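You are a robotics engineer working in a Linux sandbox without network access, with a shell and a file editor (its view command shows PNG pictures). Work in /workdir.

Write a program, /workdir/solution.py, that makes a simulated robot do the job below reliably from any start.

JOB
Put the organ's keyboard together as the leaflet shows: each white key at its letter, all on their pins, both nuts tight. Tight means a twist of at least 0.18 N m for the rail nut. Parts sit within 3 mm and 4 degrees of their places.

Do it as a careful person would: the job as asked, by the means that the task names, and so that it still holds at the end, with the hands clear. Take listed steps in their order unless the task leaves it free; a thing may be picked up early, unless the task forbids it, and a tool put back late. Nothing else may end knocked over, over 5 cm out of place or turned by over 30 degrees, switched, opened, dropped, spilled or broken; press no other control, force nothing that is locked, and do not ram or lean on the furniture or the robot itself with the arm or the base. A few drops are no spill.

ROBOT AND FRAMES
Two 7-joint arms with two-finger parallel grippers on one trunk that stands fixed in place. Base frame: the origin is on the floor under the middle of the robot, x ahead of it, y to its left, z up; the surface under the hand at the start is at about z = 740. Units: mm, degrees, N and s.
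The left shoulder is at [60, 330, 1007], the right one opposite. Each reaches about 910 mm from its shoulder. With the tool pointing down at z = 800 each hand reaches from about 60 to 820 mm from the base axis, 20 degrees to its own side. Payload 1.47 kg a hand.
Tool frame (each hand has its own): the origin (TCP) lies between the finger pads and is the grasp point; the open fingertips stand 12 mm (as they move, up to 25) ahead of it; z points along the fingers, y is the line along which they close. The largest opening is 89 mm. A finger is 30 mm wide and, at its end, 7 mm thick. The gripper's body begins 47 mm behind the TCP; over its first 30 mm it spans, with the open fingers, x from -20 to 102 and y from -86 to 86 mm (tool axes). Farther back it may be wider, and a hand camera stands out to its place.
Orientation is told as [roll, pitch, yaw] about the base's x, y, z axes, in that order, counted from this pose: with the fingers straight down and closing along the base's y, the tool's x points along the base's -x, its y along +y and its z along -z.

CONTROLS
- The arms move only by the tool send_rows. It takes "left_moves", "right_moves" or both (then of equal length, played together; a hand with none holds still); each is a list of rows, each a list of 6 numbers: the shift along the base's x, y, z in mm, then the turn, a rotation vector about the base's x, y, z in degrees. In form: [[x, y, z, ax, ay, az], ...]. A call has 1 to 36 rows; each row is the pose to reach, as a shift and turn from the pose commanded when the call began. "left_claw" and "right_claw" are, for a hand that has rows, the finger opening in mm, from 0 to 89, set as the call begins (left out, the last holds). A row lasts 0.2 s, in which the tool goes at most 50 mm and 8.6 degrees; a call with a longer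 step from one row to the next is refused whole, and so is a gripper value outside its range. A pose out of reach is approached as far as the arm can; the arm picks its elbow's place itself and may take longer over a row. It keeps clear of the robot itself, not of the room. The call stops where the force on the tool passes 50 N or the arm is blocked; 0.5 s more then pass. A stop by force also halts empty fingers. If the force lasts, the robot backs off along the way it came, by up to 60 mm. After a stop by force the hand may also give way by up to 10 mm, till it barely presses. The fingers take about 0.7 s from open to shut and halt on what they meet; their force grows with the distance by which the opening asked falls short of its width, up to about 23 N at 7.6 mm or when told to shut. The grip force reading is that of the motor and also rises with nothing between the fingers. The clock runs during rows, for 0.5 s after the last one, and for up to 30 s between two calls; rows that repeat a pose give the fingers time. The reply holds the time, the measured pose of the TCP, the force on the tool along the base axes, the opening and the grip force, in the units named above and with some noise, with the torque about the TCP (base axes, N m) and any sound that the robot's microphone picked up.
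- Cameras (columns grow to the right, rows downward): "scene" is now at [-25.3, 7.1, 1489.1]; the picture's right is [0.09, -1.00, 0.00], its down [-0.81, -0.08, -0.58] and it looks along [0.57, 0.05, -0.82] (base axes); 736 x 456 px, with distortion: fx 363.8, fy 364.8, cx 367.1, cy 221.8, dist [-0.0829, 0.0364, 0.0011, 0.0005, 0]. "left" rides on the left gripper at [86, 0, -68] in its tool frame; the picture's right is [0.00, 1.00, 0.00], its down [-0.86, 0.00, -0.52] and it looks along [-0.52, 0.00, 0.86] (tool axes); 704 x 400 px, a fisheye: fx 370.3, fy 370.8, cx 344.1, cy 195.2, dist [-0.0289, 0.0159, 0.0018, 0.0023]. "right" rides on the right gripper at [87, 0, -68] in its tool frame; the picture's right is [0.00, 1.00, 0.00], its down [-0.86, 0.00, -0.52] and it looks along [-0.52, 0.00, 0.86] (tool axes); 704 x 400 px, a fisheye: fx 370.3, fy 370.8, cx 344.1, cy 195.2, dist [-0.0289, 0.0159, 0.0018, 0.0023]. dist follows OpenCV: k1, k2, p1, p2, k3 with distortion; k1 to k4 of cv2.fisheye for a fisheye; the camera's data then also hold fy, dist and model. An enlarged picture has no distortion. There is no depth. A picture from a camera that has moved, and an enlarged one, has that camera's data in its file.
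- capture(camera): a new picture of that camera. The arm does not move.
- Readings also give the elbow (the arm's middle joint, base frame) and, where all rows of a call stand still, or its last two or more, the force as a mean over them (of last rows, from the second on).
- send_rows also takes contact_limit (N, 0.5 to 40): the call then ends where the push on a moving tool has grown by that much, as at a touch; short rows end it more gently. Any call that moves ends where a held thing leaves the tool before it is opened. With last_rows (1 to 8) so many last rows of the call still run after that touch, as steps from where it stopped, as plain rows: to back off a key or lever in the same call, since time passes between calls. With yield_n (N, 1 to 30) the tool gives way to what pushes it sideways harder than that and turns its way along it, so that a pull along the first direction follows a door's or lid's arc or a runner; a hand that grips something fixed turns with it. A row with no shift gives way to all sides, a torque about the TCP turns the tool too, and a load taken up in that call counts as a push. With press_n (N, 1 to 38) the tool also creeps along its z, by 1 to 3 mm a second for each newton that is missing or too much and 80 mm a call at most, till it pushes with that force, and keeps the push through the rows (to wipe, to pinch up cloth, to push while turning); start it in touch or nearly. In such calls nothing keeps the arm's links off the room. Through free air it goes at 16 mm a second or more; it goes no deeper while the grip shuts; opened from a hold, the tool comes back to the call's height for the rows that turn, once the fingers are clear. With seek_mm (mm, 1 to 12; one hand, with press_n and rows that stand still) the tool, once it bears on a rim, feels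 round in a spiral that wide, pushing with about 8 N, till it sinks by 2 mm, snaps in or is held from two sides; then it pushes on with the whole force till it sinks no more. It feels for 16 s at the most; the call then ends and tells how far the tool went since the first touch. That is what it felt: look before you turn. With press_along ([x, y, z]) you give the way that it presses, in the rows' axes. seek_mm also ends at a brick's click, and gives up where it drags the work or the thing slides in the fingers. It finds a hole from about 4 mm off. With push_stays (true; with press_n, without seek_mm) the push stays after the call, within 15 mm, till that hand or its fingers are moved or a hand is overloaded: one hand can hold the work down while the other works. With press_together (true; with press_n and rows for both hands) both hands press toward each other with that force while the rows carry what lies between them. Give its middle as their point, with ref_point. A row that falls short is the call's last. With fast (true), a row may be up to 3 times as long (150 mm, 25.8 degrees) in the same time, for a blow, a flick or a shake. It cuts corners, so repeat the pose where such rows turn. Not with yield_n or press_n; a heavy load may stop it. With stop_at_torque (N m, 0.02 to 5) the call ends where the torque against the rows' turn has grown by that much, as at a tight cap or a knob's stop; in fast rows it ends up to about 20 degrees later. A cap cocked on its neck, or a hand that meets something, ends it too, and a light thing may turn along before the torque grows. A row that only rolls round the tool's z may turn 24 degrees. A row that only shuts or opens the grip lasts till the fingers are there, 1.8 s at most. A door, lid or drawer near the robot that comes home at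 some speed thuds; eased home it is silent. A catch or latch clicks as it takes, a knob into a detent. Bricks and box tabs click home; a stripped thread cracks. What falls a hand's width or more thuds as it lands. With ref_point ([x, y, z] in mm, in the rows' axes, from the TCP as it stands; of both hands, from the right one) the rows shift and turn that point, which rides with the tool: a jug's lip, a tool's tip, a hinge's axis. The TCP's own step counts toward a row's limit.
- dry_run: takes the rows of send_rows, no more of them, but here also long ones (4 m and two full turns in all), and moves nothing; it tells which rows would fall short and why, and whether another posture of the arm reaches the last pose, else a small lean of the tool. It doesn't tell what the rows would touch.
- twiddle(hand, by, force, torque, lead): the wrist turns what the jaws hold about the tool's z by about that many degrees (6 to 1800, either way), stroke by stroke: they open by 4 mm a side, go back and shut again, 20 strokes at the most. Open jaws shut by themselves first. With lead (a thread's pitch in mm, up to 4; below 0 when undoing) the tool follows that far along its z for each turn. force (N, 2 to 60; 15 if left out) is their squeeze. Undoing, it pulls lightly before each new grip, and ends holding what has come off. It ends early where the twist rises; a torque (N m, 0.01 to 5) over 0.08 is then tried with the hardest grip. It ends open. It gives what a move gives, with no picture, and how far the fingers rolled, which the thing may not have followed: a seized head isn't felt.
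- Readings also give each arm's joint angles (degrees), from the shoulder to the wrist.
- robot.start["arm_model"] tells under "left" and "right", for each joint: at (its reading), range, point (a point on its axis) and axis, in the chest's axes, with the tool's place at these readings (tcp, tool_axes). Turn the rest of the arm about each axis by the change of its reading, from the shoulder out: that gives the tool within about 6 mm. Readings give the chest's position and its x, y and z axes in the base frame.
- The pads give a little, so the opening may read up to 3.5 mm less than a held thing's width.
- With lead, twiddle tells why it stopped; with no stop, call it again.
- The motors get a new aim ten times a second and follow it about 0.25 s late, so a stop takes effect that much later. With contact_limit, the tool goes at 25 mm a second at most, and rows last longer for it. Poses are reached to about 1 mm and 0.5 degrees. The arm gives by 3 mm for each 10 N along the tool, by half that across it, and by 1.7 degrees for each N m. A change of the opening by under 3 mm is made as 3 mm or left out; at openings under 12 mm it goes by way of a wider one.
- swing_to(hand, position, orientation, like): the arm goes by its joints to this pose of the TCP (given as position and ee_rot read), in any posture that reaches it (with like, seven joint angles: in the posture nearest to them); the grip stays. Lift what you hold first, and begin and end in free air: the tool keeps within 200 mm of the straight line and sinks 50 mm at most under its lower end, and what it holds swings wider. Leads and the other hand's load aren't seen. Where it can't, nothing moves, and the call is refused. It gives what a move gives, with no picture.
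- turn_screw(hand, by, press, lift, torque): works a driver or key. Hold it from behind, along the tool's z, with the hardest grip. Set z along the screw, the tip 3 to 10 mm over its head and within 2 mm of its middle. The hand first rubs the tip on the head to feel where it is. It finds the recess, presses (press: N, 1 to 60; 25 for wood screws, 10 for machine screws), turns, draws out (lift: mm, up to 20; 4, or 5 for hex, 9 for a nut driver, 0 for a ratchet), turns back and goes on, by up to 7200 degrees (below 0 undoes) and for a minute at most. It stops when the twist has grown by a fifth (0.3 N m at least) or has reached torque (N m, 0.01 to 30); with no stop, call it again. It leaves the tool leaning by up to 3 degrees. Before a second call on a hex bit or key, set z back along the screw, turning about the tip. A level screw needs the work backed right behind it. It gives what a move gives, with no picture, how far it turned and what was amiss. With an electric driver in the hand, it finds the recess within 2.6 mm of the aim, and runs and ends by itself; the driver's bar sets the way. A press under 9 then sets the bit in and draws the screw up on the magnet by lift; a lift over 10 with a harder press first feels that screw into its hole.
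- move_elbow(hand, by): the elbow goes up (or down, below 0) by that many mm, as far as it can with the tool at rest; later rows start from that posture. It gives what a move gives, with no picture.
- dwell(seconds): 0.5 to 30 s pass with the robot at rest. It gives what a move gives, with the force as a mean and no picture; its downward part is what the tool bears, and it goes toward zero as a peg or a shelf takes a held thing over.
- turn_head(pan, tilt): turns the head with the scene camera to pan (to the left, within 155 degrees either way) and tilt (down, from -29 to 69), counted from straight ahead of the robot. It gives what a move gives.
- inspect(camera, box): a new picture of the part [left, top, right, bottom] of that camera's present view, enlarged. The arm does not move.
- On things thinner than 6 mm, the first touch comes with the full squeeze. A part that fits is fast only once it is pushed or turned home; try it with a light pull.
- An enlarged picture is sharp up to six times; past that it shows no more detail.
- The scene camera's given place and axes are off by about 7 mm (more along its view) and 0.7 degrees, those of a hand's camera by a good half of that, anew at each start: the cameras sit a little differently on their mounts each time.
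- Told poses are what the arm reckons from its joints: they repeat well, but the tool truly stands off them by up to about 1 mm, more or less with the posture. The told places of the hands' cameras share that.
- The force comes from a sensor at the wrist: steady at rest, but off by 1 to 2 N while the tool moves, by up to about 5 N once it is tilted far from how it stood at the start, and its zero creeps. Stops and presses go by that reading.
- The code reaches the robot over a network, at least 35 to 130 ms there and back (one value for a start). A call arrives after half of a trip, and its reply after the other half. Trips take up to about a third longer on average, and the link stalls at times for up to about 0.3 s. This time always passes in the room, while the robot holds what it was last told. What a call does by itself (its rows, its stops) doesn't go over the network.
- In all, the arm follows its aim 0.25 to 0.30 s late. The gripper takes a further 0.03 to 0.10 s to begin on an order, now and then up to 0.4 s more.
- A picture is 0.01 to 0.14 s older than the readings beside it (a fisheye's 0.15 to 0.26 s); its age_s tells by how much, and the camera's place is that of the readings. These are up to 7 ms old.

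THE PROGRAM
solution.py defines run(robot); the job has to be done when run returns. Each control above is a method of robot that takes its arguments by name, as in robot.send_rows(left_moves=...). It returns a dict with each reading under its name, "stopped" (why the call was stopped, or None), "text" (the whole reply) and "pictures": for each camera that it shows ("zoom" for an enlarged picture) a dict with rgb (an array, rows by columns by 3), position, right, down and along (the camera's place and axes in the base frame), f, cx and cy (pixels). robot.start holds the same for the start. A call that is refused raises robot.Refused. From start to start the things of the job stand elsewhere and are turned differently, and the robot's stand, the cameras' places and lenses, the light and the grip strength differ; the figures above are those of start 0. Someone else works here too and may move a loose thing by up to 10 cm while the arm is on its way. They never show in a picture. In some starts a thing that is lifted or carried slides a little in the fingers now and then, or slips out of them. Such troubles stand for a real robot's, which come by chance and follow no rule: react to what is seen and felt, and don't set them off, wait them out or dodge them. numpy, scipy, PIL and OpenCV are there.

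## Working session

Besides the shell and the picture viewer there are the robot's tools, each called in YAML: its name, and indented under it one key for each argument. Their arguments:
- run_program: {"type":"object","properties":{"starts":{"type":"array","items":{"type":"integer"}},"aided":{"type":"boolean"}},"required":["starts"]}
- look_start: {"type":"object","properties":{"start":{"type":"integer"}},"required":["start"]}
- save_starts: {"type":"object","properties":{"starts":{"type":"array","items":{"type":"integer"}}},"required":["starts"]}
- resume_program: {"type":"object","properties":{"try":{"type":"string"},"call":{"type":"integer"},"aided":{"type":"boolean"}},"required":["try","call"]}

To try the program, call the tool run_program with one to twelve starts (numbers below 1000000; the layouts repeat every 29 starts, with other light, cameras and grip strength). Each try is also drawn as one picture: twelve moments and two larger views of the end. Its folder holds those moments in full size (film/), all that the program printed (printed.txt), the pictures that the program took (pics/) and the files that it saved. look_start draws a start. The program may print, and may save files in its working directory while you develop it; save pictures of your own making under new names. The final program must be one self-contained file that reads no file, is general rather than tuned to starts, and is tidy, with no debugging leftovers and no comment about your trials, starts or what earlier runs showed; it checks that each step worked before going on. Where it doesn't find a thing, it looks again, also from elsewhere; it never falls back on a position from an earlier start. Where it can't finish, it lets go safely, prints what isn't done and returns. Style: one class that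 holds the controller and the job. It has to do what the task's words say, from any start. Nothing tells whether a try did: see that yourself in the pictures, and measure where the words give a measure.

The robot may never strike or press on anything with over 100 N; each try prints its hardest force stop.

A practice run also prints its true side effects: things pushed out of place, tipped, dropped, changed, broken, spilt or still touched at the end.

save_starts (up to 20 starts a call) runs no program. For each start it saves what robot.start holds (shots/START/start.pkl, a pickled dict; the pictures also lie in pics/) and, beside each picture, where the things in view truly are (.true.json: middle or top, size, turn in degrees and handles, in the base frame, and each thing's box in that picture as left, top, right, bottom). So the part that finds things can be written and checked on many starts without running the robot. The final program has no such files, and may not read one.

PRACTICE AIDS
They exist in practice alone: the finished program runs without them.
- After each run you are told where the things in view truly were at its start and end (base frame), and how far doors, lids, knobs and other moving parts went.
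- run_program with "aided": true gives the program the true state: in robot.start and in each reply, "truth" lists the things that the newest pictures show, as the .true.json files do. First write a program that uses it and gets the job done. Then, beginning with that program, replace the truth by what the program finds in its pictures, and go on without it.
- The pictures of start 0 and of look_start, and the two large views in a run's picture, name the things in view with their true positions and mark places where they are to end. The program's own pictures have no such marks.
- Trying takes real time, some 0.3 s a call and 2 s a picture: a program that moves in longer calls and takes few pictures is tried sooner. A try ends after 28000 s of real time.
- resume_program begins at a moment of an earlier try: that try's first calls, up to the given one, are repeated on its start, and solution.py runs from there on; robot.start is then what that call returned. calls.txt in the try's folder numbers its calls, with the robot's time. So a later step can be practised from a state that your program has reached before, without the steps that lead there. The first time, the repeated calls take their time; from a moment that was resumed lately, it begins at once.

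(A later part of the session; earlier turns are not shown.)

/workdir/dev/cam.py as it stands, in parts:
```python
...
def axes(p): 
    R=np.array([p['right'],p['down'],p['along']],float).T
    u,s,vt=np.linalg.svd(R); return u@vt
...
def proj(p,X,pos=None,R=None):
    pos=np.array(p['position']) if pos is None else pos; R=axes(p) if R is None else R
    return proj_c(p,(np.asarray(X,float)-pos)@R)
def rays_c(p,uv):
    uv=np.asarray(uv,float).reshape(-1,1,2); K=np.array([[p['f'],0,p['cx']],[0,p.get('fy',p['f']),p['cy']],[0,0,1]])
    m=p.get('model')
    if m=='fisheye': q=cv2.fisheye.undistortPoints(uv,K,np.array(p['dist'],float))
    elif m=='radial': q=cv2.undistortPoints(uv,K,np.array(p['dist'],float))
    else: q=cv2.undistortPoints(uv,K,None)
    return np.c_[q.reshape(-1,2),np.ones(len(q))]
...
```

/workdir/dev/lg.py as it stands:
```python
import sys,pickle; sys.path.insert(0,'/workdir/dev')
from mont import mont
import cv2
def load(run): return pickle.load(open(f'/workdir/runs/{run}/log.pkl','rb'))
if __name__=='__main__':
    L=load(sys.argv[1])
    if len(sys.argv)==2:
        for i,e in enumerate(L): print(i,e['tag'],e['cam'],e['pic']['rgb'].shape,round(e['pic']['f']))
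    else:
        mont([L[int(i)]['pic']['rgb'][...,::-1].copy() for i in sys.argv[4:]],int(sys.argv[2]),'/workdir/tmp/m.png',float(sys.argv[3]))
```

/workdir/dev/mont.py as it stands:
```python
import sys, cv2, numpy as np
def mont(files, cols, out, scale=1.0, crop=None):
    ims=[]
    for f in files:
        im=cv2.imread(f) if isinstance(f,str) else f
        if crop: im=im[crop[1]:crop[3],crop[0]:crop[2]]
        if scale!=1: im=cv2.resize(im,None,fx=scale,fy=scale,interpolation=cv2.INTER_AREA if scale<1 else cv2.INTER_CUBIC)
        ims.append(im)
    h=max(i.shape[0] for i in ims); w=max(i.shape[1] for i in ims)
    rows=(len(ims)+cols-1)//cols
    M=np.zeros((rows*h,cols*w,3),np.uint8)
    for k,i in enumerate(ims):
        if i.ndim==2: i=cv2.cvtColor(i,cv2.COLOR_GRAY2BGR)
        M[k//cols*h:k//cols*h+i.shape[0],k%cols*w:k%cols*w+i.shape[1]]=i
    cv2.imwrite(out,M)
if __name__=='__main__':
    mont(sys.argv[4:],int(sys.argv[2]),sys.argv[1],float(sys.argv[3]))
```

```bash
cd /workdir; grep -i -E "far|stop" runs/006_start0/printed.txt | cut -c1-200; python3 dev/lg.py 006_start0 | tr '\n' ';' | sed 's/(704, 704, 3)//g'; cat > dev/g1.py <<'EOF'
from cam import *
from lg import *
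L=load('006_start0'); ims=[]
for e in L[-4:]:
    p=e['pic']; P,R=e['poses']['left']
    side=abs(R[1,0])>0.7
    a,z=np.meshgrid(np.arange(-150,150,.7),np.arange(-290,40,.7))
    X=P+a[...,None]*R[:,0 if side else 1]+z[...,None]*R[:,2]
    uv=proj(p,X).astype(np.float32); im=cv2.remap(p['rgb'],uv[...,0],uv[...,1],cv2.INTER_CUBIC)[...,::-1].copy()
    for t in range(-150,150,50): cv2.line(im,(int((t+150)/.7),0),(int((t+150)/.7),600),(0,255,0)); cv2.putText(im,str(t),(int((t+150)/.7),10),0,.4,(0,255,255))
    for t in range(-250,40,50): cv2.line(im,(0,int((t+290)/.7)),(600,int((t+290)/.7)),(0,255,0)); cv2.putText(im,str(t),(0,int((t+290)/.7)),0,.4,(0,255,255))
    ims.append(im)
mont([ims[0],ims[1],ims[3]],3,'tmp/m.png')
EOF
python3 dev/g1.py
```

```text
0 organ left  528;1 organ left  413;2 organ left  420;3 organ left  419;4 organ left  401;5 organ left  370;6 organ left  476;7 organ left  432;8 organ left  369;9 organ right  526;10 organ right  415;11 organ right  417;12 organ right  417;13 organ right  404;14 organ right  370;15 organ right  476;16 organ right  434;17 organ right  368;18 D left  572;19 D left  568;20 D left  567;21 G left  561;22 G left  564;23 G left  570;24 B left  577;25 B left  559;26 B left  565;27 E left  564;28 E left  567;29 E left  574;30 K left  789;31 K left  759;32 K left  764;33 rail left  515;34 rail left  517;35 rail left  528;36 strip left  547;37 strip left  595;38 strip left  595;39 C right  573;40 C right  566;41 C right  566;42 A right  561;43 A right  560;44 A right  578;45 F right  612;46 F right  682;47 F right  681;48 W right  566;49 W right  564;50 W right  574;51 K2 right  780;52 K2 right  764;53 K2 right  762;54 grip scene (454, 736, 3) 1006;55 grip scene (454, 736, 3) 1006;56 grip scene (454, 736, 3) 1006;57 grip scene (454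, 736, 3) 1006;
```

View /workdir/tmp/m.png

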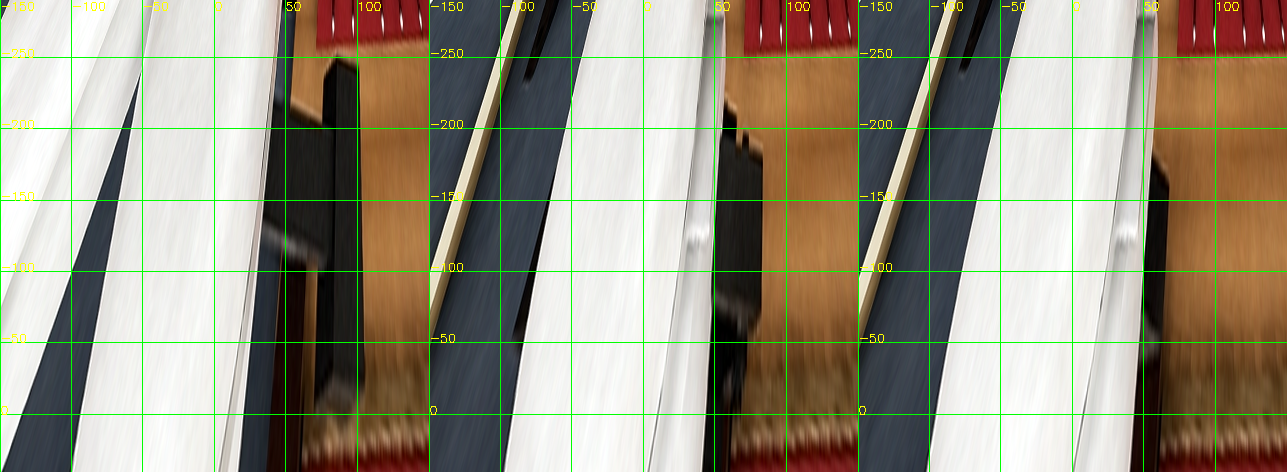

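```bash
cd /workdir; cat > dev/g1.py <<'EOF'
from cam import *
from lg import *
L=load('005_start0'); ims=[]
for i in (7,8,13):
    e=L[i]
    p=e['pic']; P,R=e['poses']['left']
    a,z=np.meshgrid(np.arange(-150,150,.7),np.arange(-200,60,.7))
    X=P+a[...,None]*R[:,0]+z[...,None]*R[:,2]
    uv=proj(p,X).astype(np.float32); im=cv2.remap(p['rgb'],uv[...,0],uv[...,1],cv2.INTER_CUBIC)[...,::-1].copy()
    im=(255*(im/255)**.6).astype(np.uint8)
    for t in range(-150,150,50): cv2.line(im,(int((t+150)/.7),0),(int((t+150)/.7),600),(0,255,0)); cv2.putText(im,str(t),(int((t+150)/.7),10),0,.4,(0,255,255))
    for t in range(-200,60,50): cv2.line(im,(0,int((t+200)/.7)),(600,int((t+200)/.7)),(0,255,0)); cv2.putText(im,str(t),(0,int((t+200)/.7)),0,.4,(0,255,255))
    ims.append(im); print((p['position']-P)@R)
mont(ims,3,'tmp/m.png')
EOF
python3 dev/g1.py; python3 dev/mont.py tmp/m1.png 2 0.9 runs/006_start0/film/0[2-5]*.png
```

```text
[-396.96206808  544.6487029   -34.44077429]
[-414.55010006  324.32459324  413.96517095]
[-410.52233951  324.71391314  417.35751267]
```

View /workdir/tmp/m.png

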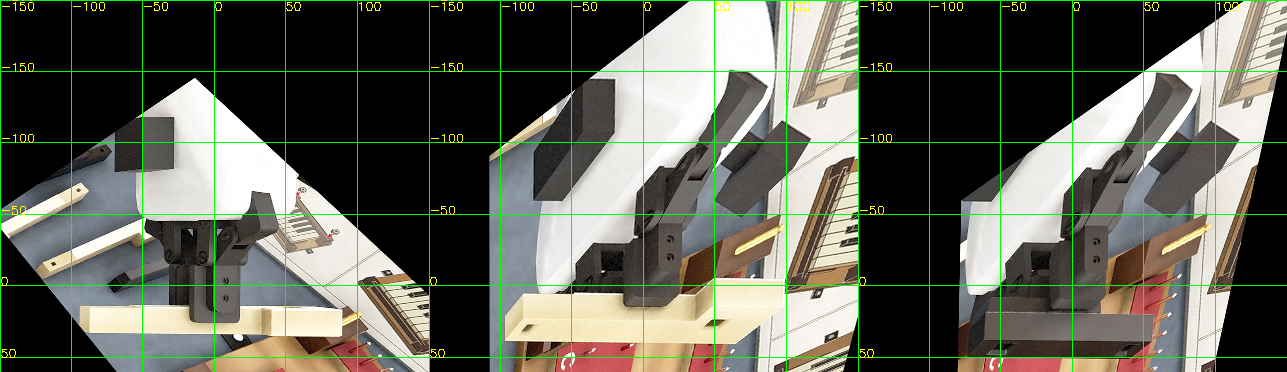

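```bash
cd /workdir; cat > dev/fitdim.py <<'EOF'
"offline: joint fit of dimensions, hand-eye and object poses to edges"
from cam import *
from lg import load
from mont import mont
from scipy import ndimage as ndi
from scipy.spatial import ConvexHull
np.set_printoptions(precision=2,suppress=True,linewidth=200)
def ring(xy,z): return np.c_[np.array(xy,float),np.full(len(xy),z)]
def rect(x0,x1,y0,y1): return [(x0,y0),(x1,y0),(x1,y1),(x0,y1)]
def loop(P): return [(P[i],P[(i+1)%len(P)]) for i in range(len(P))]
def walls(a,b,bottom=True): return loop(b)+(loop(a) if bottom else [])+list(zip(a,b))
def prism(xy,z0,z1,bottom=True): return walls(ring(xy,z0),ring(xy,z1),bottom)
def box(x0,x1,y0,y1,z0,z1): return np.r_[ring(rect(x0,x1,y0,y1),z0),ring(rect(x0,x1,y0,y1),z1)]
def circle(x,y,r,n=12): return [(x+r*np.cos(a),y+r*np.sin(a)) for a in np.arange(n)*2*np.pi/n]
def organ(p):
    E=prism(rect(p['bx0'],p['bx1'],-p['by'],p['by']),0,p['bz']); S=[box(p['bx0'],p['bx1'],-p['by'],p['by'],0,p['bz'])]; rods=[]
    for a,b in (('fx0','fx1'),('gx0','gx1')):
        E+=loop(ring(rect(p[a],p[b],-p['fy'],p['fy']),p['fz'])); S.append(box(p[a],p[b],-p['fy'],p['fy'],p['bz'],p['fz']))
    for s in(1,-1):
        o=[(p['px0'],p['py0']),(p['sx0'],p['py0']),(p['sx0'],p['sy']),(p['sx1'],p['sy']),(p['sx1'],p['py0']),(p['px1'],p['py0']),(p['px1'],p['py1']),(p['px0'],p['py1'])]
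        E+=prism(np.array(o)*[1,s],p['bz'],p['pz'])
        S+=[b*[1,s,1] for b in(box(p['px0'],p['sx0'],p['py0'],p['py1'],p['bz'],p['pz']),box(p['sx1'],p['px1'],p['py0'],p['py1'],p['bz'],p['pz']),box(p['px0'],p['px1'],p['sy'],p['py1'],p['bz'],p['pz']),box(p['qx0'],p['qx1'],p['qy0'],p['qy1'],p['bz'],p['qz']))]
        E+=prism(np.array(rect(p['qx0'],p['qx1'],p['qy0'],p['qy1']))*[1,s],p['bz'],p['qz'])
        rods.append((p['tx'],s*p['ty'],p['qz']+1,p['qz']+22,p['tr']))
    return E,S,rods
def white(p):
    h0,h1,t0,t1=p['h0'],p['h1'],p['t0'],p['t1']
    o=[(p['x0'],h0),(p['x1'],h0),(p['x1'],t0),(p['x2'],t0),(p['x2'],t1),(p['x1'],t1),(p['x1'],h1),(p['x0'],h1)]
    E=[]
    # ivory top to xi, wood behind
    zt=p['z']; zw=p['zw']
    iv=[(min(x,p['xi']),y) for x,y in o]
    E+=loop(ring(iv,zt))+loop(ring(o,0))+list(zip(ring(o,0),ring(o,zw)))
    w=ring([(p['xi'],t0),(p['x2'],t0),(p['x2'],t1),(p['xi'],t1)],zw); E+=list(zip(w,w[1:]))
    E+=loop(ring(rect(-p['hx'],p['hx'],-p['hy'],p['hy']),zw))
    E+=loop(ring(circle(p['cx'],p['cy'],p['cr'],24),zt))
    return E,[box(p['x0'],p['x1'],h0,h1,0,zt),box(p['x0'],p['x2'],t0,t1,0,zw)],[]
def black(p):
    E=prism(rect(p['x0'],p['x2'],-p['w'],p['w']),0,p['z'])
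    a=ring(rect(p['a0'],p['a1'],-p['wa'],p['wa']),p['z']); b=ring(rect(p['b0'],p['b1'],-p['wb'],p['wb']),p['zt'])
    E+=walls(a,b,False)+loop(ring(rect(-p['hx'],p['hx'],-p['hy'],p['hy']),p['z']))
    return E,[box(p['x0'],p['x2'],-p['w'],p['w'],0,p['z']),np.r_[a,b]],[]
def bar(p):
    E=prism(rect(-p['w'],p['w'],-p['l'],p['l']),0,p['z'])
    if 'hy' in p:
        for s in(1,-1): E+=loop(ring(circle(p['hx'],s*p['hy'],p['hr'],12),p['z']))
    return E,[box(-p['w'],p['w'],-p['l'],p['l'],0,p['z'])],[]
def hidden(P,eye,S):
    out=np.zeros(len(P),bool)
    for v in S:
        q=ConvexHull(v).equations; a=P@q[:,:3].T+q[:,3]+0.15; b=(eye-P)@q[:,:3].T
        t=-a/np.where(abs(b)<1e-9,1e-9,b)
        out|=np.maximum(np.where(b<0,t,-9).max(1),0)<np.minimum(np.where(b>=0,t,9).min(1),1)
    return out
GRIP=[box(-20,20,s*41,s*62,-25,16) for s in(1,-1)]+[box(-25,25,s*35,s*95,-60,-8) for s in(1,-1)]+[box(-40,38,-70,70,-200,-42)]
def segs(E,rods,eye):
    E=[e for e in E]
    for x,y,z0,z1,r in rods:
        d=np.array([eye[1]-y,x-eye[0],0]); d*=r/np.linalg.norm(d)
        E+=[(np.array([x,y,z0])+s*d,np.array([x,y,z1])+s*d) for s in(1,-1)]
    return np.array(E)
def measure(pic,c,R,P,D,rad):
    uv=proj(pic,P,c,R); t=proj(pic,P+D*.1,c,R)-uv; ln=np.linalg.norm(t,axis=1); t/=ln[:,None]+1e-12; n=t[:,::-1]*[1,-1]
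    H,W=pic['rgb'].shape[:2]; ok=(uv.min(1)>rad+2)&(uv[:,0]<W-rad-3)&(uv[:,1]<H-rad-3)&(ln>0.03)
    s=np.arange(-rad-2,rad+2.1,.5); im=pic['rgb'].astype(np.float32)
    pr=0
    for k in(-2,-1,0,1,2):
        q=(uv[:,None]+s[None,:,None]*n[:,None]+k*t[:,None]).astype(np.float32)
        pr=pr+cv2.remap(im,q[...,0],q[...,1],cv2.INTER_CUBIC)/5
    g=np.linalg.norm(ndi.gaussian_filter1d(pr,1.2,axis=1,order=1),axis=2)*2
    g0=g/(ndi.gaussian_filter1d(pr.mean(2),3,axis=1)+30)
    pk=(g>=np.roll(g,1,1))&(g>np.roll(g,-1,1))&(abs(s)<=rad)
    sc=np.where(pk,np.sqrt(g0)*np.exp(-.5*(s/(rad*.7))**2),0); k=sc.argmax(1).clip(1,len(s)-2); i=np.arange(len(P))
    a,b,cc=g[i,k-1],g[i,k],g[i,k+1]; off=s[k]+.25*(a-cc)/np.minimum(a-2*b+cc,-1e-6)
    w=np.clip(g0[i,k]/0.1,0,1)*(g0[i,k]>0.025)*(sc.max(1)>0)
    return uv+n*off[:,None],n,w*ok
class Problem:
    def __init__(s): s.x={}; s.sig={}; s.x0={}; s.views=[]; s.objs={}
    def add(s,k,v,sig): s.x[k]=float(v); s.x0[k]=float(v); s.sig[k]=sig
    def view(s,e,obj):
        i=len(s.views); s.views.append((e,obj))
        for k in range(6):
            s.add(f'v{i}.{k}',0,.25 if k<3 else .04)
            if f"{e['cam']}.{k}" not in s.x: s.add(f"{e['cam']}.{k}",0,4 if k<3 else .5)
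    def obj(s,name,fn,pars,pose,sig=3,share=None):
        m={}
        for k,v in pars.items():
            key=f'{share[k]}.{k}' if share and k in share else f'{name}.{k}'
            m[k]=key
            if key not in s.x: s.add(key,v,sig)
        for k,v in enumerate(pose): s.add(f'{name}#{k}',v,[5,5,.3,3][k])
        s.objs[name]=(fn,m)
    def camera(s,i,x):
        e,o=s.views[i]; R=axes(e['pic']); h=np.array([x[f"{e['cam']}.{k}"] for k in range(6)]); d=np.array([x[f'v{i}.{k}'] for k in range(6)])
        c=e['pic']['position']+R@h[:3]+d[:3]; R=Rot.from_rotvec(d[3:],degrees=True).as_matrix()@R@Rot.from_rotvec(h[3:],degrees=True).as_matrix()
        Ro=Rot.from_euler('z',x[f'{o}#3'],degrees=True).as_matrix(); t=np.array([x[f'{o}#{k}'] for k in range(3)])
        return (c-t)@Ro,Ro.T@R,Ro,t
    def geo(s,i,x):
        fn,m=s.objs[s.views[i][1]]; E,S,rods=fn({k:x[v] for k,v in m.items()}); c,R,Ro,t=s.camera(i,x)
        return segs(E,rods,c),S,c,R,Ro,t
    def step(s,rad,draw=None):
        keys=list(s.x); A=np.diag([1/s.sig[k]**2 for k in keys]); b=np.array([(s.x0[k]-s.x[k])/s.sig[k]**2 for k in keys]); al=[]; ims=[]
        for i,(e,o) in enumerate(s.views):
            E,S,c,R,Ro,t=s.geo(i,s.x); ln=np.linalg.norm(E[:,1]-E[:,0],axis=1)
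            ei=[];fr=[]
            for j,l in enumerate(ln):
                if l<.8: continue
                n=max(1,int(l/1.5 if l<40 else l/3)); ei+=[j]*n; fr+=list((np.arange(n)+1)/(n+1))
            ei=np.array(ei); fr=np.array(fr)[:,None]; pts=lambda E:E[ei,0]*(1-fr)+E[ei,1]*fr
            P=pts(E); D=(E[ei,1]-E[ei,0])/ln[ei,None]
            tp,tR=e['poses'][e['cam']]
            G=[((g@tR.T+tp)-t)@Ro for g in GRIP]
            q,n,w=measure(e['pic'],c,R,P,D,rad); w=w*~hidden(P,c,S+G)
            def res(x):
                E,S,c,R,_,_=s.geo(i,x); return ((proj(e['pic'],pts(E),c,R)-q)*n).sum(1)
            r=res(s.x); ks=list(set(s.objs[o][1].values()))+[f'{o}#{k}' for k in range(4)]+[f'v{i}.{k}' for k in range(6)]+[f"{e['cam']}.{k}" for k in range(6)]
            J=np.array([(res({**s.x,k:s.x[k]+.01})-r)/.01 for k in ks]).T
            W=w/(1+(r/(rad*.2))**2)/1.0**2; ix=[keys.index(k) for k in ks]
            A[np.ix_(ix,ix)]+=J.T@(J*W[:,None]); b[ix]-=J.T@(W*r); al+=list(abs(r[w>0]))
            if draw and i in draw:
                im=cv2.resize(e['pic']['rgb'][...,::-1],None,fx=2,fy=2,interpolation=cv2.INTER_CUBIC); im=(255*(im/255)**.7).astype(np.uint8)
                uv=proj(e['pic'],P,c,R)
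                for u,rr,ww in zip(uv,r,w):
                    if ww>0: cv2.circle(im,(int(u[0]*2+1),int(u[1]*2+1)),1,(0,255,0) if abs(rr)<.8 else (255,0,255),-1)
                lo=np.maximum(uv[w>0].min(0)*2-20,0).astype(int); hi=(uv[w>0].max(0)*2+20).astype(int)
                im=im[lo[1]:hi[1],lo[0]:hi[0]]
                ims.append(im if im.shape[1]>im.shape[0] else np.rot90(im).copy())
        d=np.linalg.solve(A,b); s.sd=dict(zip(keys,np.sqrt(np.diag(np.linalg.inv(A)))))
        for k,v in zip(keys,d): s.x[k]+=v
        print(rad,'med',round(np.median(al),2),'maxstep',round(abs(d).max(),2))
        return ims
    def show(s,pre):
        print(pre,' '.join(f"{k[len(pre):]}={v:.2f}"+(f'({s.sd[k]:.1f})' if s.sd[k]>.15 else '') for k,v in s.x.items() if k.startswith(pre)))
EOF
cat > dev/f1.py <<'EOF'
from fitdim import *
L=load('006_start0'); P=Problem()
P.obj('O',organ,dict(bx0=-185,bx1=25,by=126,bz=12,fx0=-157.5,fx1=-78.3,gx0=-14,gx1=12,fy=96,fz=20.5,px0=-184,px1=-158,py0=99,py1=126,pz=33,sx0=-176,sx1=-165.5,sy=111.3,qx0=-33.4,qx1=12,qy0=98.5,qy1=126,qz=40,tx=-17,ty=112,tr=3),[742.3,-49.9,740,0],sig=1.5)
for e in L[:9]: P.view(e,'O')
for k,v in enumerate([-2.03,0.95,3.1,-0.08,0.42,0.43]): P.x[f'left.{k}']=v
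for rad in (10,8,8,6,6,4,4,3): P.step(rad)
P.show('O'); P.show('left')
for e in L[9:18]: P.view(e,'O')
for rad in (16,14,12,10,8,6,4,3,3,2): P.step(rad)
ims=P.step(2,[0,2,13]); mont(ims,1,'tmp/m.png',0.8)
P.show('O'); P.show('left'); P.show('right')
for i in range(18): P.show(f'v{i}.')
pickle.dump(P,open('tmp/P.pkl','wb'))
EOF
time python3 dev/f1.py
```

```text
10 med 1.41 maxstep 2.11
8 med 0.38 maxstep 0.61
8 med 0.27 maxstep 1.9
6 med 0.25 maxstep 0.4
6 med 0.24 maxstep 0.15
4 med 0.24 maxstep 0.09
4 med 0.23 maxstep 0.09
3 med 0.23 maxstep 0.04
O .bx0=-185.50(0.5) .bx1=27.39(0.5) .by=127.56(0.4) .bz=11.56 .fx0=-157.97(0.5) .fx1=-77.93(0.4) .gx0=-16.49(0.5) .gx1=11.99(0.5) .fy=95.98(0.3) .fz=21.25(0.2) .px0=-183.71(0.5) .px1=-158.07(0.5) .py0=98.56(0.3) .py1=125.72(0.4) .pz=33.86(0.2) .sx0=-176.49(0.5) .sx1=-165.16(0.5) .sy=110.71(0.3) .qx0=-33.66(0.4) .qx1=13.71(0.5) .qy0=98.69(0.3) .qy1=125.67(0.4) .qz=41.17(0.2) .tx=-17.79(0.5) .ty=111.85(0.3) .tr=2.93 #0=742.64(0.4) #1=-50.01 #2=740.07(0.2) #3=-0.12
left .0=-2.00 .1=1.18(0.2) .2=3.00(0.8) .3=-0.16 .4=0.55 .5=0.41
16 med 1.47 maxstep 1.3
14 med 1.03 maxstep 1.35
12 med 0.92 maxstep 0.98
10 med 0.78 maxstep 0.95
8 med 0.6 maxstep 0.84
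6 med 0.49 maxstep 0.61
4 med 0.42 maxstep 0.39
3 med 0.39 maxstep 0.25
3 med 0.38 maxstep 0.22
2 med 0.36 maxstep 0.23
2 med 0.35 maxstep 0.21
O .bx0=-185.31(0.5) .bx1=27.42(0.5) .by=127.28(0.3) .bz=12.12 .fx0=-157.89(0.5) .fx1=-78.15(0.4) .gx0=-16.58(0.5) .gx1=12.05(0.5) .fy=95.81(0.3) .fz=21.71(0.2) .px0=-183.53(0.5) .px1=-157.96(0.5) .py0=98.31(0.3) .py1=125.48(0.3) .pz=34.35(0.2) .sx0=-176.30(0.5) .sx1=-165.02(0.5) .sy=110.47(0.3) .qx0=-33.87(0.4) .qx1=13.60(0.5) .qy0=98.52(0.3) .qy1=125.39(0.3) .qz=41.85(0.2) .tx=-18.16(0.5) .ty=111.47(0.3) .tr=2.85 #0=742.42(0.4) #1=-49.95 #2=741.52(0.2) #3=-0.38
left .0=-1.47 .1=2.32 .2=1.63(0.7) .3=-0.12 .4=0.41 .5=0.63
right .0=0.03 .1=-0.17 .2=6.91(0.7) .3=0.05 .4=-0.17 .5=0.33
v0. 0=0.46(0.2) 1=0.26(0.2) 2=0.27 3=-0.00 4=-0.07 5=0.01
v1. 0=0.08 1=0.73 2=-0.13 3=0.03 4=-0.05 5=-0.04
v2. 0=-0.17 1=0.33 2=0.22 3=0.02 4=-0.02 5=-0.03
v3. 0=-0.01 1=0.25 2=0.07 3=0.03 4=-0.06 5=-0.02
v4. 0=-0.25 1=0.30(0.2) 2=-0.17 3=0.04 4=-0.05 5=-0.01
v5. 0=0.31 1=0.07(0.2) 2=0.03 3=-0.00 4=0.01 5=0.01
v6. 0=0.05 1=-0.11(0.2) 2=0.22 3=-0.01 4=0.01 5=0.03
v7. 0=0.59(0.2) 1=0.22 2=0.13 3=-0.06 4=-0.07 5=0.00
v8. 0=-0.13 1=-0.18 2=0.02 3=0.00 4=0.04 5=0.02
v9. 0=-0.28(0.2) 1=1.35(0.2) 2=-1.39 3=0.14 4=0.04 5=0.06
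v10. 0=0.43 1=0.00 2=-2.55 3=0.04 4=-0.01 5=-0.06
v11. 0=0.39 1=-0.51 2=-1.26 3=0.11 4=0.01 5=0.11
v12. 0=0.61 1=1.10 2=-0.19 3=0.14 4=-0.04 5=0.18
v13. 0=0.52 1=0.03(0.2) 2=0.35 3=-0.00 4=-0.02 5=0.06
v14. 0=-1.42 1=-1.43(0.2) 2=1.83 3=-0.04 4=0.01 5=-0.02
v15. 0=0.58 1=0.07(0.2) 2=-1.51 3=0.05 4=0.03 5=-0.02
v16. 0=-0.92(0.2) 1=-0.93(0.2) 2=1.51 3=0.07 4=0.11 5=-0.02
v17. 0=-0.84(0.2) 1=-1.56(0.2) 2=1.51 3=0.13 4=0.06 5=-0.07
real	0m16.590s
user	0m32.077s
sys	0m0.458s
```

```bash
cd /workdir; cat >> dev/fitdim.py <<'EOF'
def coarse(s,idx,ks,grids,rad=40):
    G=np.array(np.meshgrid(*grids,indexing='ij')).reshape(len(ks),-1); tot=0
    for i in idx:
        e,o=s.views[i]; E,S,c,R,Ro,t=s.geo(i,s.x); ln=np.linalg.norm(E[:,1]-E[:,0],axis=1); ei=[];fr=[]
        for j,l in enumerate(ln):
            if l<8: continue
            n=max(3,int(l/8)); ei+=[j]*n; fr+=list((np.arange(n)+1)/(n+1))
        ei=np.array(ei); fr=np.array(fr)[:,None]; P=E[ei,0]*(1-fr)+E[ei,1]*fr; ok=~hidden(P,c,S); P=P[ok]; D=((E[ei,1]-E[ei,0])/ln[ei,None])[ok]
        pic=e['pic']; uv=proj(pic,P,c,R); t=proj(pic,P+D*.1,c,R)-uv; t/=np.linalg.norm(t,axis=1)[:,None]; n=t[:,::-1]*[1,-1]
        ss=np.arange(-rad,rad+1); q=(uv[:,None]+ss[None,:,None]*n[:,None]).astype(np.float32)
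        pr=cv2.remap(pic['rgb'].astype(np.float32),q[...,0],q[...,1],cv2.INTER_LINEAR,borderMode=cv2.BORDER_REPLICATE)
        g=np.linalg.norm(ndi.gaussian_filter1d(pr,1,axis=1,order=1),axis=2)/(pr.mean(2)+30); g=ndi.gaussian_filter1d(g/(g+.06),1,axis=1)
        J=np.array([((proj(pic,P,*s.camera(i,{**s.x,k:s.x[k]+.01})[:2])-uv)*n).sum(1)/.01 for k in ks]).T
        tot=tot+np.take_along_axis(g,np.clip(np.rint(J@G).astype(int)+rad,0,2*rad),1).sum(0)
    for k,v in zip(ks,G[:,tot.argmax()]): s.x[k]+=v
    print('coarse',ks,G[:,tot.argmax()])
Problem.coarse=coarse
EOF
cat > dev/f1.py <<'EOF'
from fitdim import *
L=load('006_start0'); P=Problem()
P.obj('O',organ,dict(bx0=-185.5,bx1=27.4,by=127.6,bz=12,fx0=-158,fx1=-78,gx0=-16.5,gx1=12,fy=96,fz=21,px0=-183.7,px1=-158,py0=98.6,py1=125.7,pz=34,sx0=-176.5,sx1=-165.2,sy=110.7,qx0=-33.7,qx1=13.7,qy0=98.7,qy1=125.7,qz=41,tx=-17.8,ty=111.85,tr=3),[742.6,-50,740,0],sig=1.5)
for e in L[:18]: P.view(e,'O')
for k,v in enumerate([-2.0,1.18,3.0,-0.16,0.55,0.41]): P.x[f'left.{k}']=v
g=np.arange(-8,8.1,.75)
P.coarse(range(9,18),['right.0','right.1','right.2'],[g,g,g])
for rad in (8,8,6,6,4,4,3,3,2): P.step(rad)
P.show('O'); P.show('left'); P.show('right')
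for i in range(18): P.show(f'v{i}.')
ims=P.step(2,[0,13]); mont(ims,1,'tmp/m.png',0.8)
pickle.dump(P,open('tmp/P.pkl','wb'))
EOF
time python3 dev/f1.py
```

```text
coarse ['right.0', 'right.1', 'right.2'] [-2.    0.25  7.75]
8 med 0.96 maxstep 2.79
8 med 0.55 maxstep 1.12
6 med 0.44 maxstep 0.74
6 med 0.39 maxstep 0.65
4 med 0.35 maxstep 0.51
4 med 0.32 maxstep 0.42
3 med 0.29 maxstep 0.33
3 med 0.27 maxstep 0.18
2 med 0.26 maxstep 0.2
O .bx0=-186.36(0.5) .bx1=28.45(0.5) .by=128.69(0.4) .bz=11.22 .fx0=-158.60(0.5) .fx1=-77.89(0.4) .gx0=-15.87(0.5) .gx1=12.89(0.5) .fy=96.80(0.3) .fz=21.00 .px0=-184.57(0.5) .px1=-158.72(0.5) .py0=99.35(0.3) .py1=126.81(0.3) .pz=33.76(0.2) .sx0=-177.27(0.5) .sx1=-165.88(0.5) .sy=111.61(0.3) .qx0=-33.21(0.4) .qx1=14.57(0.5) .qy0=99.50(0.3) .qy1=126.74(0.3) .qz=41.19(0.2) .tx=-17.36(0.5) .ty=112.67(0.3) .tr=2.88 #0=742.25(0.4) #1=-50.57 #2=740.61(0.2) #3=-0.21
left .0=-1.81 .1=1.39 .2=0.67(0.7) .3=-0.15 .4=0.50 .5=0.47
right .0=-0.15 .1=-1.13 .2=8.99(0.7) .3=-0.13 .4=-0.20 .5=0.26
v0. 0=-0.16(0.2) 1=-0.35(0.2) 2=0.17 3=-0.04 4=0.02 5=-0.01
v1. 0=-0.33 1=-0.02 2=-0.25 3=0.01 4=0.00 5=-0.03
v2. 0=-0.39 1=-0.39 2=0.19 3=-0.00 4=0.02 5=-0.04
v3. 0=-0.17 1=-0.49 2=0.17 3=-0.00 4=-0.02 5=-0.03
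v4. 0=-0.30 1=-0.29(0.2) 2=-0.10 3=-0.02 4=-0.02 5=-0.03
v5. 0=0.06 1=-0.27(0.2) 2=-0.20 3=-0.02 4=0.02 5=-0.00
v6. 0=-0.14 1=-0.26 2=-0.04 3=-0.02 4=0.04 5=0.02
v7. 0=-0.27(0.2) 1=-0.39 2=0.03 3=-0.05 4=0.01 5=0.01
v8. 0=-0.51 1=-0.63 2=-0.01 3=0.03 4=0.06 5=0.04
v9. 0=-0.20 1=1.23(0.2) 2=-0.02 3=0.10 4=0.06 5=0.02
v10. 0=0.43 1=0.60 2=-0.51 3=0.01 4=-0.00 5=0.03
v11. 0=0.60 1=0.26 2=-0.37 3=0.04 4=-0.01 5=0.04
v12. 0=1.01 1=0.82 2=-0.39 3=0.08 4=-0.04 5=0.05
v13. 0=0.84 1=0.96(0.2) 2=-0.58 3=0.11 4=-0.04 5=0.01
v14. 0=-0.81 1=-0.87(0.2) 2=1.50 3=-0.03 4=0.05 5=0.00
v15. 0=0.03 1=-0.36(0.2) 2=0.80 3=0.02 4=0.02 5=0.04
v16. 0=0.00(0.2) 1=1.52 2=-0.53 3=0.03 4=0.01 5=-0.06
v17. 0=0.31 1=-1.06 2=-0.27 3=0.07 4=-0.01 5=-0.04
2 med 0.25 maxstep 0.14
real	0m11.929s
user	0m22.849s
sys	0m0.343s
```

```bash
cd /workdir; cat > dev/f2.py <<'EOF'
from fitdim import *
L=load('006_start0'); P=pickle.load(open('tmp/P.pkl','rb'))
for k in P.sig:
    if k[0]=='v': P.sig[k]=.7 if int(k[-1])<3 else .08
P.x0['O.fy']=96; P.sig['O.fy']=.02; P.x0['O.tx']=-18; P.sig['O.tx']=.02; P.sig['O#2']=1
for rad in (4,3,3,2,2): P.step(rad)
P.show('O'); P.show('left'); P.show('right')
pickle.dump(P,open('tmp/P1.pkl','wb'))
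Q=Problem()
for h in('left','right'):
    for k in range(6): Q.add(f'{h}.{k}',P.x[f'{h}.{k}'],.5 if k<3 else .05)
parts={'D':(526,284,-81),'G':(668,375,-96),'B':(593,224,94),'E':(549,133,99),'C':(570,-332,-99),'A':(582,-425,-87),'F':(605,-539,150),'W':(593,-229,98),'K':(632,181,-91),'K2':(627,-282,-87),'rail':(505,438,94),'strip':(380,-37,-27)}
tails={'C':(86.9,13),'D':(58.75,14.3),'E':(30.6,13),'F':(16.8,12.4),'G':(-10.1,13),'A':(-36.9,13),'B':(-63.8,12.4),'W':(-82.25,22.4)}
for n,(x,y,yaw) in parts.items():
    a=np.radians(yaw+90); u=np.array([np.cos(a),np.sin(a)]); v=np.array([-u[1],u[0]])
    if n in tails:
        hy=82.25-23.5*'CDEFGABW'.index(n)-tails[n][0]; w=tails[n][1]/2
        o=np.array([x,y])+u*75.5-v*hy
        Q.obj(n,white,dict(x0=-160,x1=-112,x2=9,xi=-22,z=18,zw=17,h0=hy-11.2,h1=hy+11.2,t0=-w,t1=w,hx=2,hy=2,cx=-130,cy=hy,cr=8.5),[*o,740,yaw+90],share={k:'w' for k in 'x0 x1 x2 xi z zw hx hy cr'.split()})
    elif n[0]=='K':
        o=np.array([x,y])+u*51
        Q.obj(n,black,dict(x0=-111,x2=9,w=5.8,z=17,a0=-111,a1=-24,wa=5.8,b0=-106,b1=-24,wb=4.8,zt=29,hx=2,hy=2),[*o,740,yaw+90],share={k:'k' for k in 'x0 x2 w z a0 a1 wa b0 b1 wb zt hx hy'.split()})
    elif n=='rail': Q.obj(n,bar,dict(w=9,l=126,z=12,hx=0,hy=112,hr=3.6),[x,y,740,yaw],sig=1)
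    else: Q.obj(n,bar,dict(w=5,l=110,z=22),[x,y,740,yaw],sig=1)
    ix=[]
    for e in L:
        if e['tag']==n: ix.append(len(Q.views)); Q.view(e,n)
    g=np.arange(-3,3.1,.5); Q.coarse(ix,[n+'#0',n+'#1',n+'#3'],[g,g,g/3],25)
for k in Q.sig:
    if k[0]=='v': Q.sig[k]=.6 if int(k[-1])<3 else .08
for k in('w.x2','k.x2'): Q.sig[k]=1
for rad in (12,10,8,6,6,4,4,3,3): Q.step(rad)
ims=Q.step(2,[0,1,12,13,24,25,26,30,33]); mont(ims,2,'tmp/m.png',0.6)
for n in ['w','k']+list(parts): Q.show(n+'.')
pickle.dump(Q,open('tmp/Q.pkl','wb'))
EOF
time python3 dev/f2.py | grep -v coarse
```

```text
4 med 0.26 maxstep 1.65
3 med 0.26 maxstep 0.53
3 med 0.25 maxstep 0.22
2 med 0.24 maxstep 0.12
2 med 0.23 maxstep 0.06
O .bx0=-185.69 .bx1=27.30 .by=127.61 .bz=11.03 .fx0=-158.13 .fx1=-78.11 .gx0=-16.63 .gx1=11.86 .fy=96.00 .fz=20.76 .px0=-183.89 .px1=-158.27 .py0=98.54 .py1=125.75 .pz=33.42 .sx0=-176.68 .sx1=-165.36 .sy=110.69 .qx0=-33.78 .qx1=13.59 .qy0=98.69 .qy1=125.68 .qz=40.69 .tx=-18.00 .ty=111.80 .tr=2.88 #0=742.31(0.2) #1=-50.54(0.2) #2=741.01(0.6) #3=-0.16
left .0=-1.83(0.3) .1=1.32(0.3) .2=2.45(0.5) .3=-0.16 .4=0.52 .5=0.43
right .0=-0.20(0.3) .1=-1.34(0.3) .2=10.88(0.5) .3=-0.16 .4=-0.17 .5=0.24
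12 med 1.31 maxstep 2.61
10 med 0.22 maxstep 2.19
8 med 0.18 maxstep 0.78
6 med 0.17 maxstep 0.77
6 med 0.15 maxstep 0.43
4 med 0.15 maxstep 0.24
4 med 0.14 maxstep 0.22
3 med 0.14 maxstep 0.21
3 med 0.13 maxstep 0.3
2 med 0.13 maxstep 0.07
w. x0=-161.07(0.3) x1=-111.72(0.2) x2=9.95 xi=-20.64(0.2) z=18.48 zw=17.68 hx=2.42 hy=2.01 cr=11.54
k. x0=-109.95(0.3) x2=9.70 w=5.88 z=17.79 a0=-110.24(0.3) a1=-22.46(0.4) wa=5.34 b0=-106.21(0.3) b1=-23.53 wb=4.95 zt=28.88 hx=2.48 hy=2.17
D. h0=-11.24 h1=11.25 t0=-6.72 t1=6.73 cx=-126.67(0.3) cy=0.01
G. h0=-12.95 h1=9.53 t0=-6.15 t1=6.15 cx=-124.81(0.3) cy=-1.71
B. h0=-6.17 h1=16.33 t0=-6.15 t1=6.15 cx=-127.03(0.3) cy=5.10
E. h0=-6.76 h1=15.73 t0=-6.72 t1=6.71 cx=-124.51(0.3) cy=4.52
C. h0=-15.80 h1=6.78 t0=-6.75 t1=6.77 cx=-127.10(0.3) cy=-4.54
A. h0=-9.56 h1=12.96 t0=-6.16 t1=6.17 cx=-126.15(0.3) cy=1.70
F. h0=-16.31 h1=6.20 t0=-6.14 t1=6.17 cx=-125.03(0.3) cy=-5.11
W. h0=-11.29 h1=11.26 t0=-11.26 t1=11.23 cx=-126.73(0.3) cy=-0.04
K. 
K2. 
rail. w=8.78 l=126.23(0.3) z=11.61 hx=-0.02 hy=112.53(0.3) hr=4.10
strip. w=5.06 l=111.10(0.3) z=19.29(0.2)
real	0m12.589s
user	0m17.987s
sys	0m0.588s
```

View /workdir/tmp/m.png

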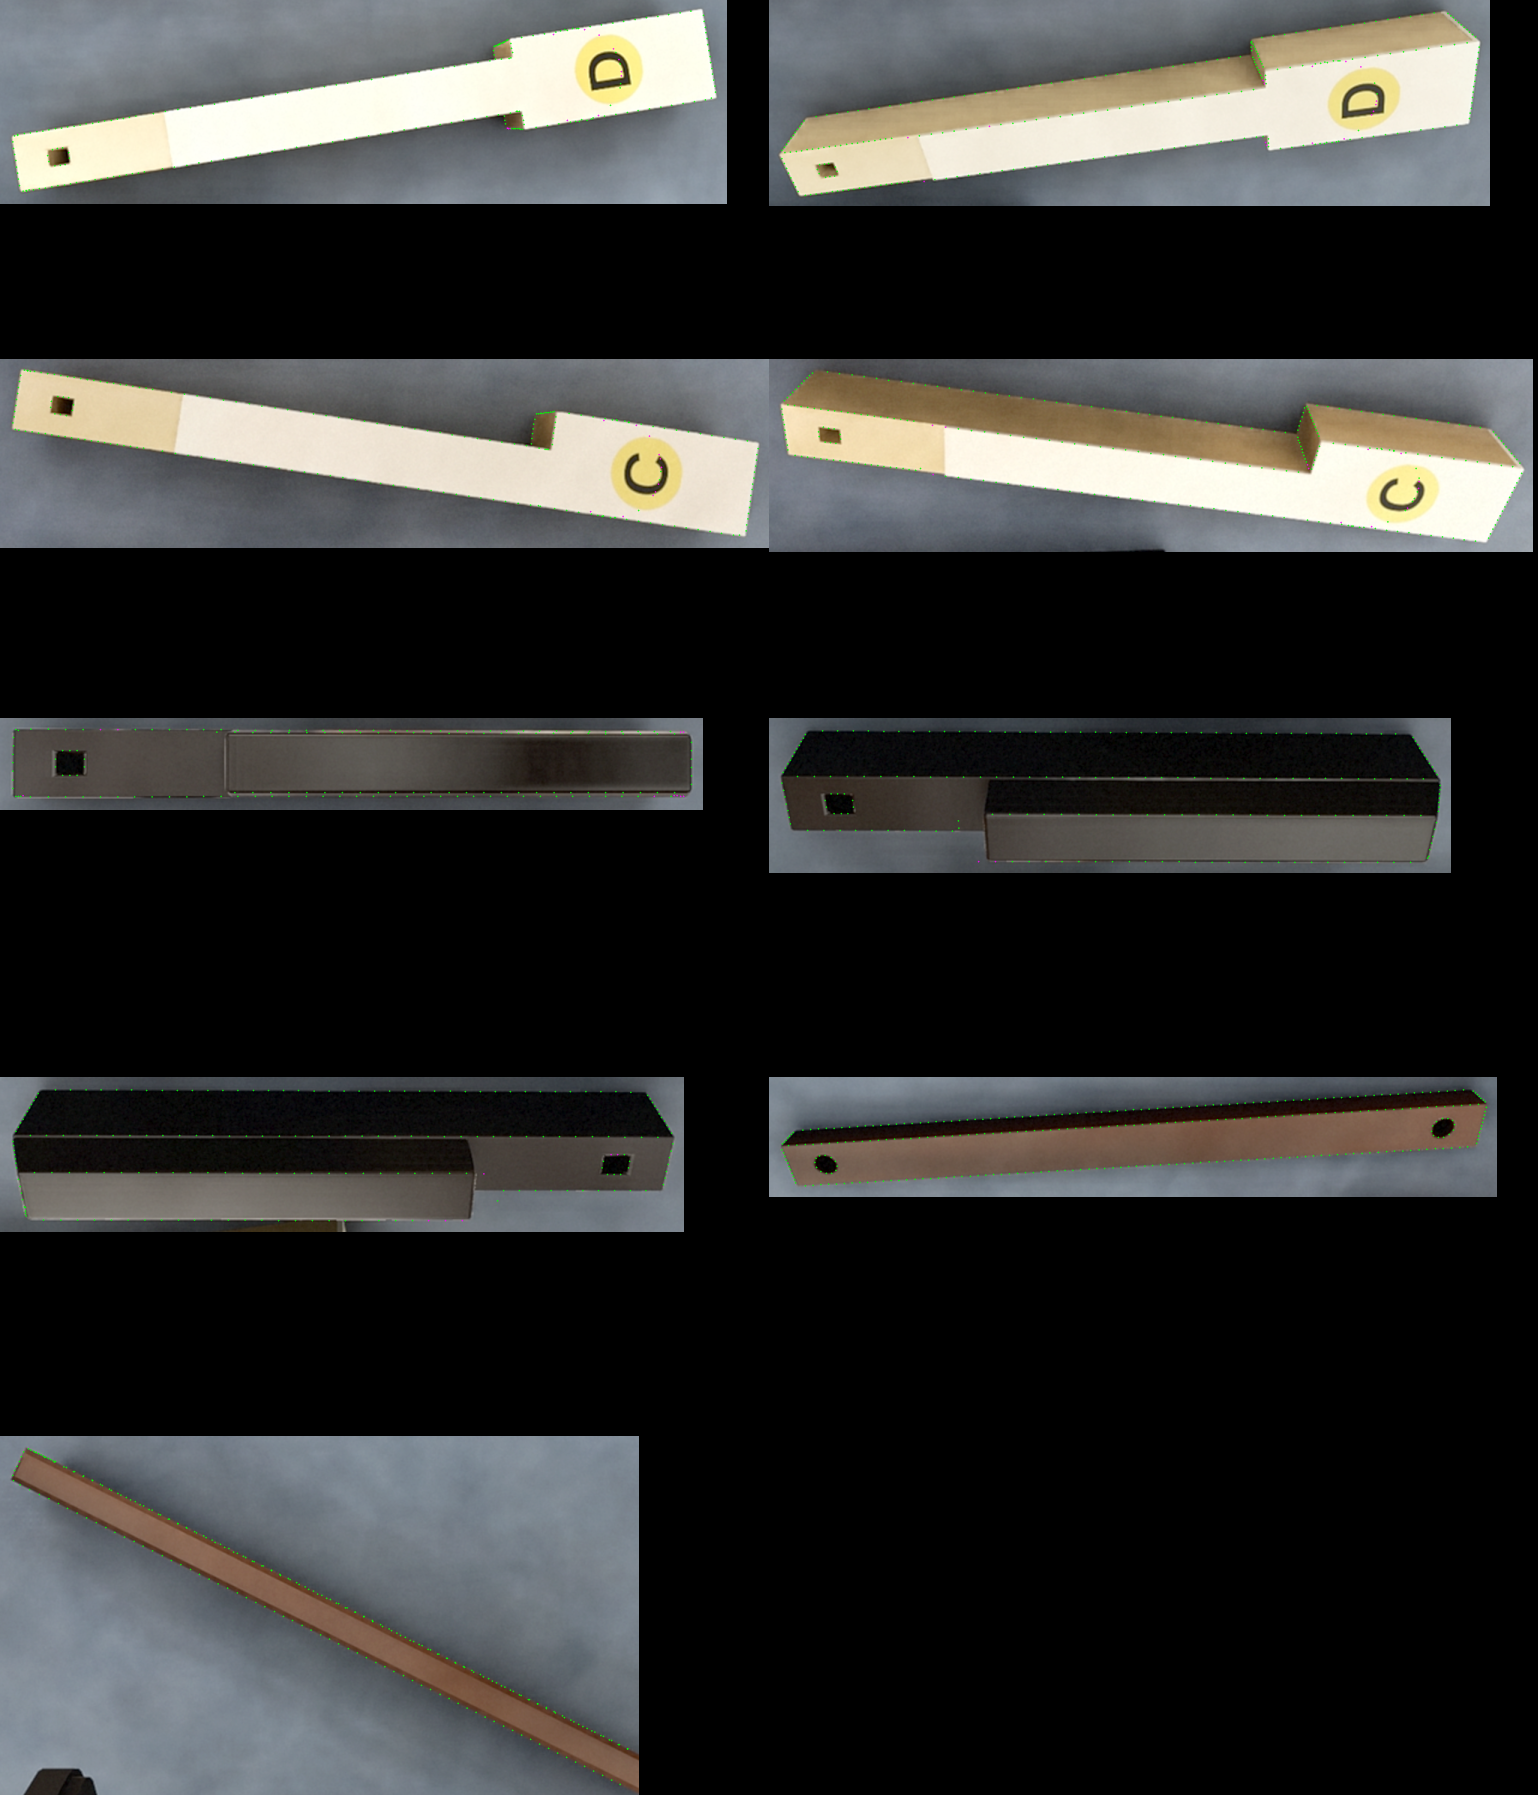

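```bash
cd /workdir; cat > dev/f3.py <<'EOF'
from fitdim import *
P=pickle.load(open('tmp/P1.pkl','rb'))
def tri(X0,thr=0.8):
    X=np.array(X0,float)
    for it in range(3):
        A=np.zeros((3,3)); b=np.zeros(3); n=0
        for i,(e,o) in enumerate(P.views):
            c,R,_,_=P.camera(i,P.x); u,v=np.round(proj(e['pic'],X,c,R)).astype(int); r=7 if it==0 else 5
            if min(u,v)<r or max(u,v)>700-r: continue
            g=e['pic']['rgb'][v-r:v+r+1,u-r:u+r+1,2].astype(float)
            if g.max()<150 or np.median(g)>70: continue
            w=np.maximum(g-110,0); cy,cx=ndi.center_of_mass(w)
            d=R@rays_c(e['pic'],(u-r+cx,v-r+cy))[0]; d/=np.linalg.norm(d); M=np.eye(3)-np.outer(d,d); A+=M; b+=M@c; n+=1
        if n>2: X=np.linalg.solve(A,b)
    return np.r_[X,n]
for y in (86.78,72.76,58.75,44.74,30.72,16.85,3.4,-10.04,-23.5,-36.95,-50.4,-63.85,-82.25): print(y,tri([0,y,42]))
for k in (0,3,7): print(tri([-130,82.25-23.5*k,30]))
for y in (72.76,-23.5): print(tri([-92,y,30]))
# side elevation of the pin row and stud, strip close-ups
ims=[]
for i in (4,13):
    e=P.views[i][0]; c,R,_,_=P.camera(i,P.x)
    for x in(0,-18):
        y,z=np.meshgrid(np.arange(130,60,-.2),np.arange(80,15,-.2)); uv=proj(e['pic'],np.stack([y*0+x,y,z],-1),c,R).astype(np.float32)
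        im=cv2.remap(e['pic']['rgb'],uv[...,0],uv[...,1],cv2.INTER_CUBIC)[...,::-1].copy()
        for t in range(20,80,10): cv2.line(im,(0,(80-t)*5),(350,(80-t)*5),(0,255,0)); cv2.putText(im,str(t),(0,(80-t)*5),0,.4,(0,255,255))
        ims.append(im)
L=load('006_start0')
Q=pickle.load(open('tmp/Q.pkl','rb'))
for i in (33,34,35):
    e=Q.views[i][0]; c,R,_,_=Q.camera(i,Q.x)
    for s in(1,-1):
        u,v=proj(e['pic'],[0,s*105,11],c,R)
        if 20<u<680 and 20<v<680:
            im=cv2.resize(cv2.getRectSubPix(e['pic']['rgb'],(116,108),(float(u),float(v))),None,fx=3,fy=3,interpolation=cv2.INTER_CUBIC)[...,::-1]; ims.append((255*(im/255)**.6).astype(np.uint8))
mont(ims[:8],4,'tmp/m.png')
EOF
python3 dev/f3.py
```

```text
86.78 [-1.95 86.42 45.19 10.  ]
72.76 [-1.47 72.74 44.66  9.  ]
58.75 [-2.25 58.67 45.03 10.  ]
44.74 [-2.14 44.63 44.89  8.  ]
30.72 [-1.89 30.69 44.65 10.  ]
16.85 [-2.07 16.67 45.04 10.  ]
3.4 [-1.89  3.26 44.52 11.  ]
-10.04 [ -2.25 -10.04  44.9   10.  ]
-23.5 [ -2.36 -23.54  45.28   9.  ]
-36.95 [ -2.22 -37.2   44.78   9.  ]
-50.4 [ -2.2  -50.32  44.79   9.  ]
-63.85 [ -2.22 -63.72  44.83   9.  ]
-82.25 [ -2.15 -82.19  44.8    9.  ]
[-130.17   82.3    30.7    17.  ]
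[-130.13   11.55   30.29   18.  ]
[-130.13  -82.29   30.64   16.  ]
[-92.16  72.77  30.7   18.  ]
[-92.2  -23.79  30.49  17.  ]
```

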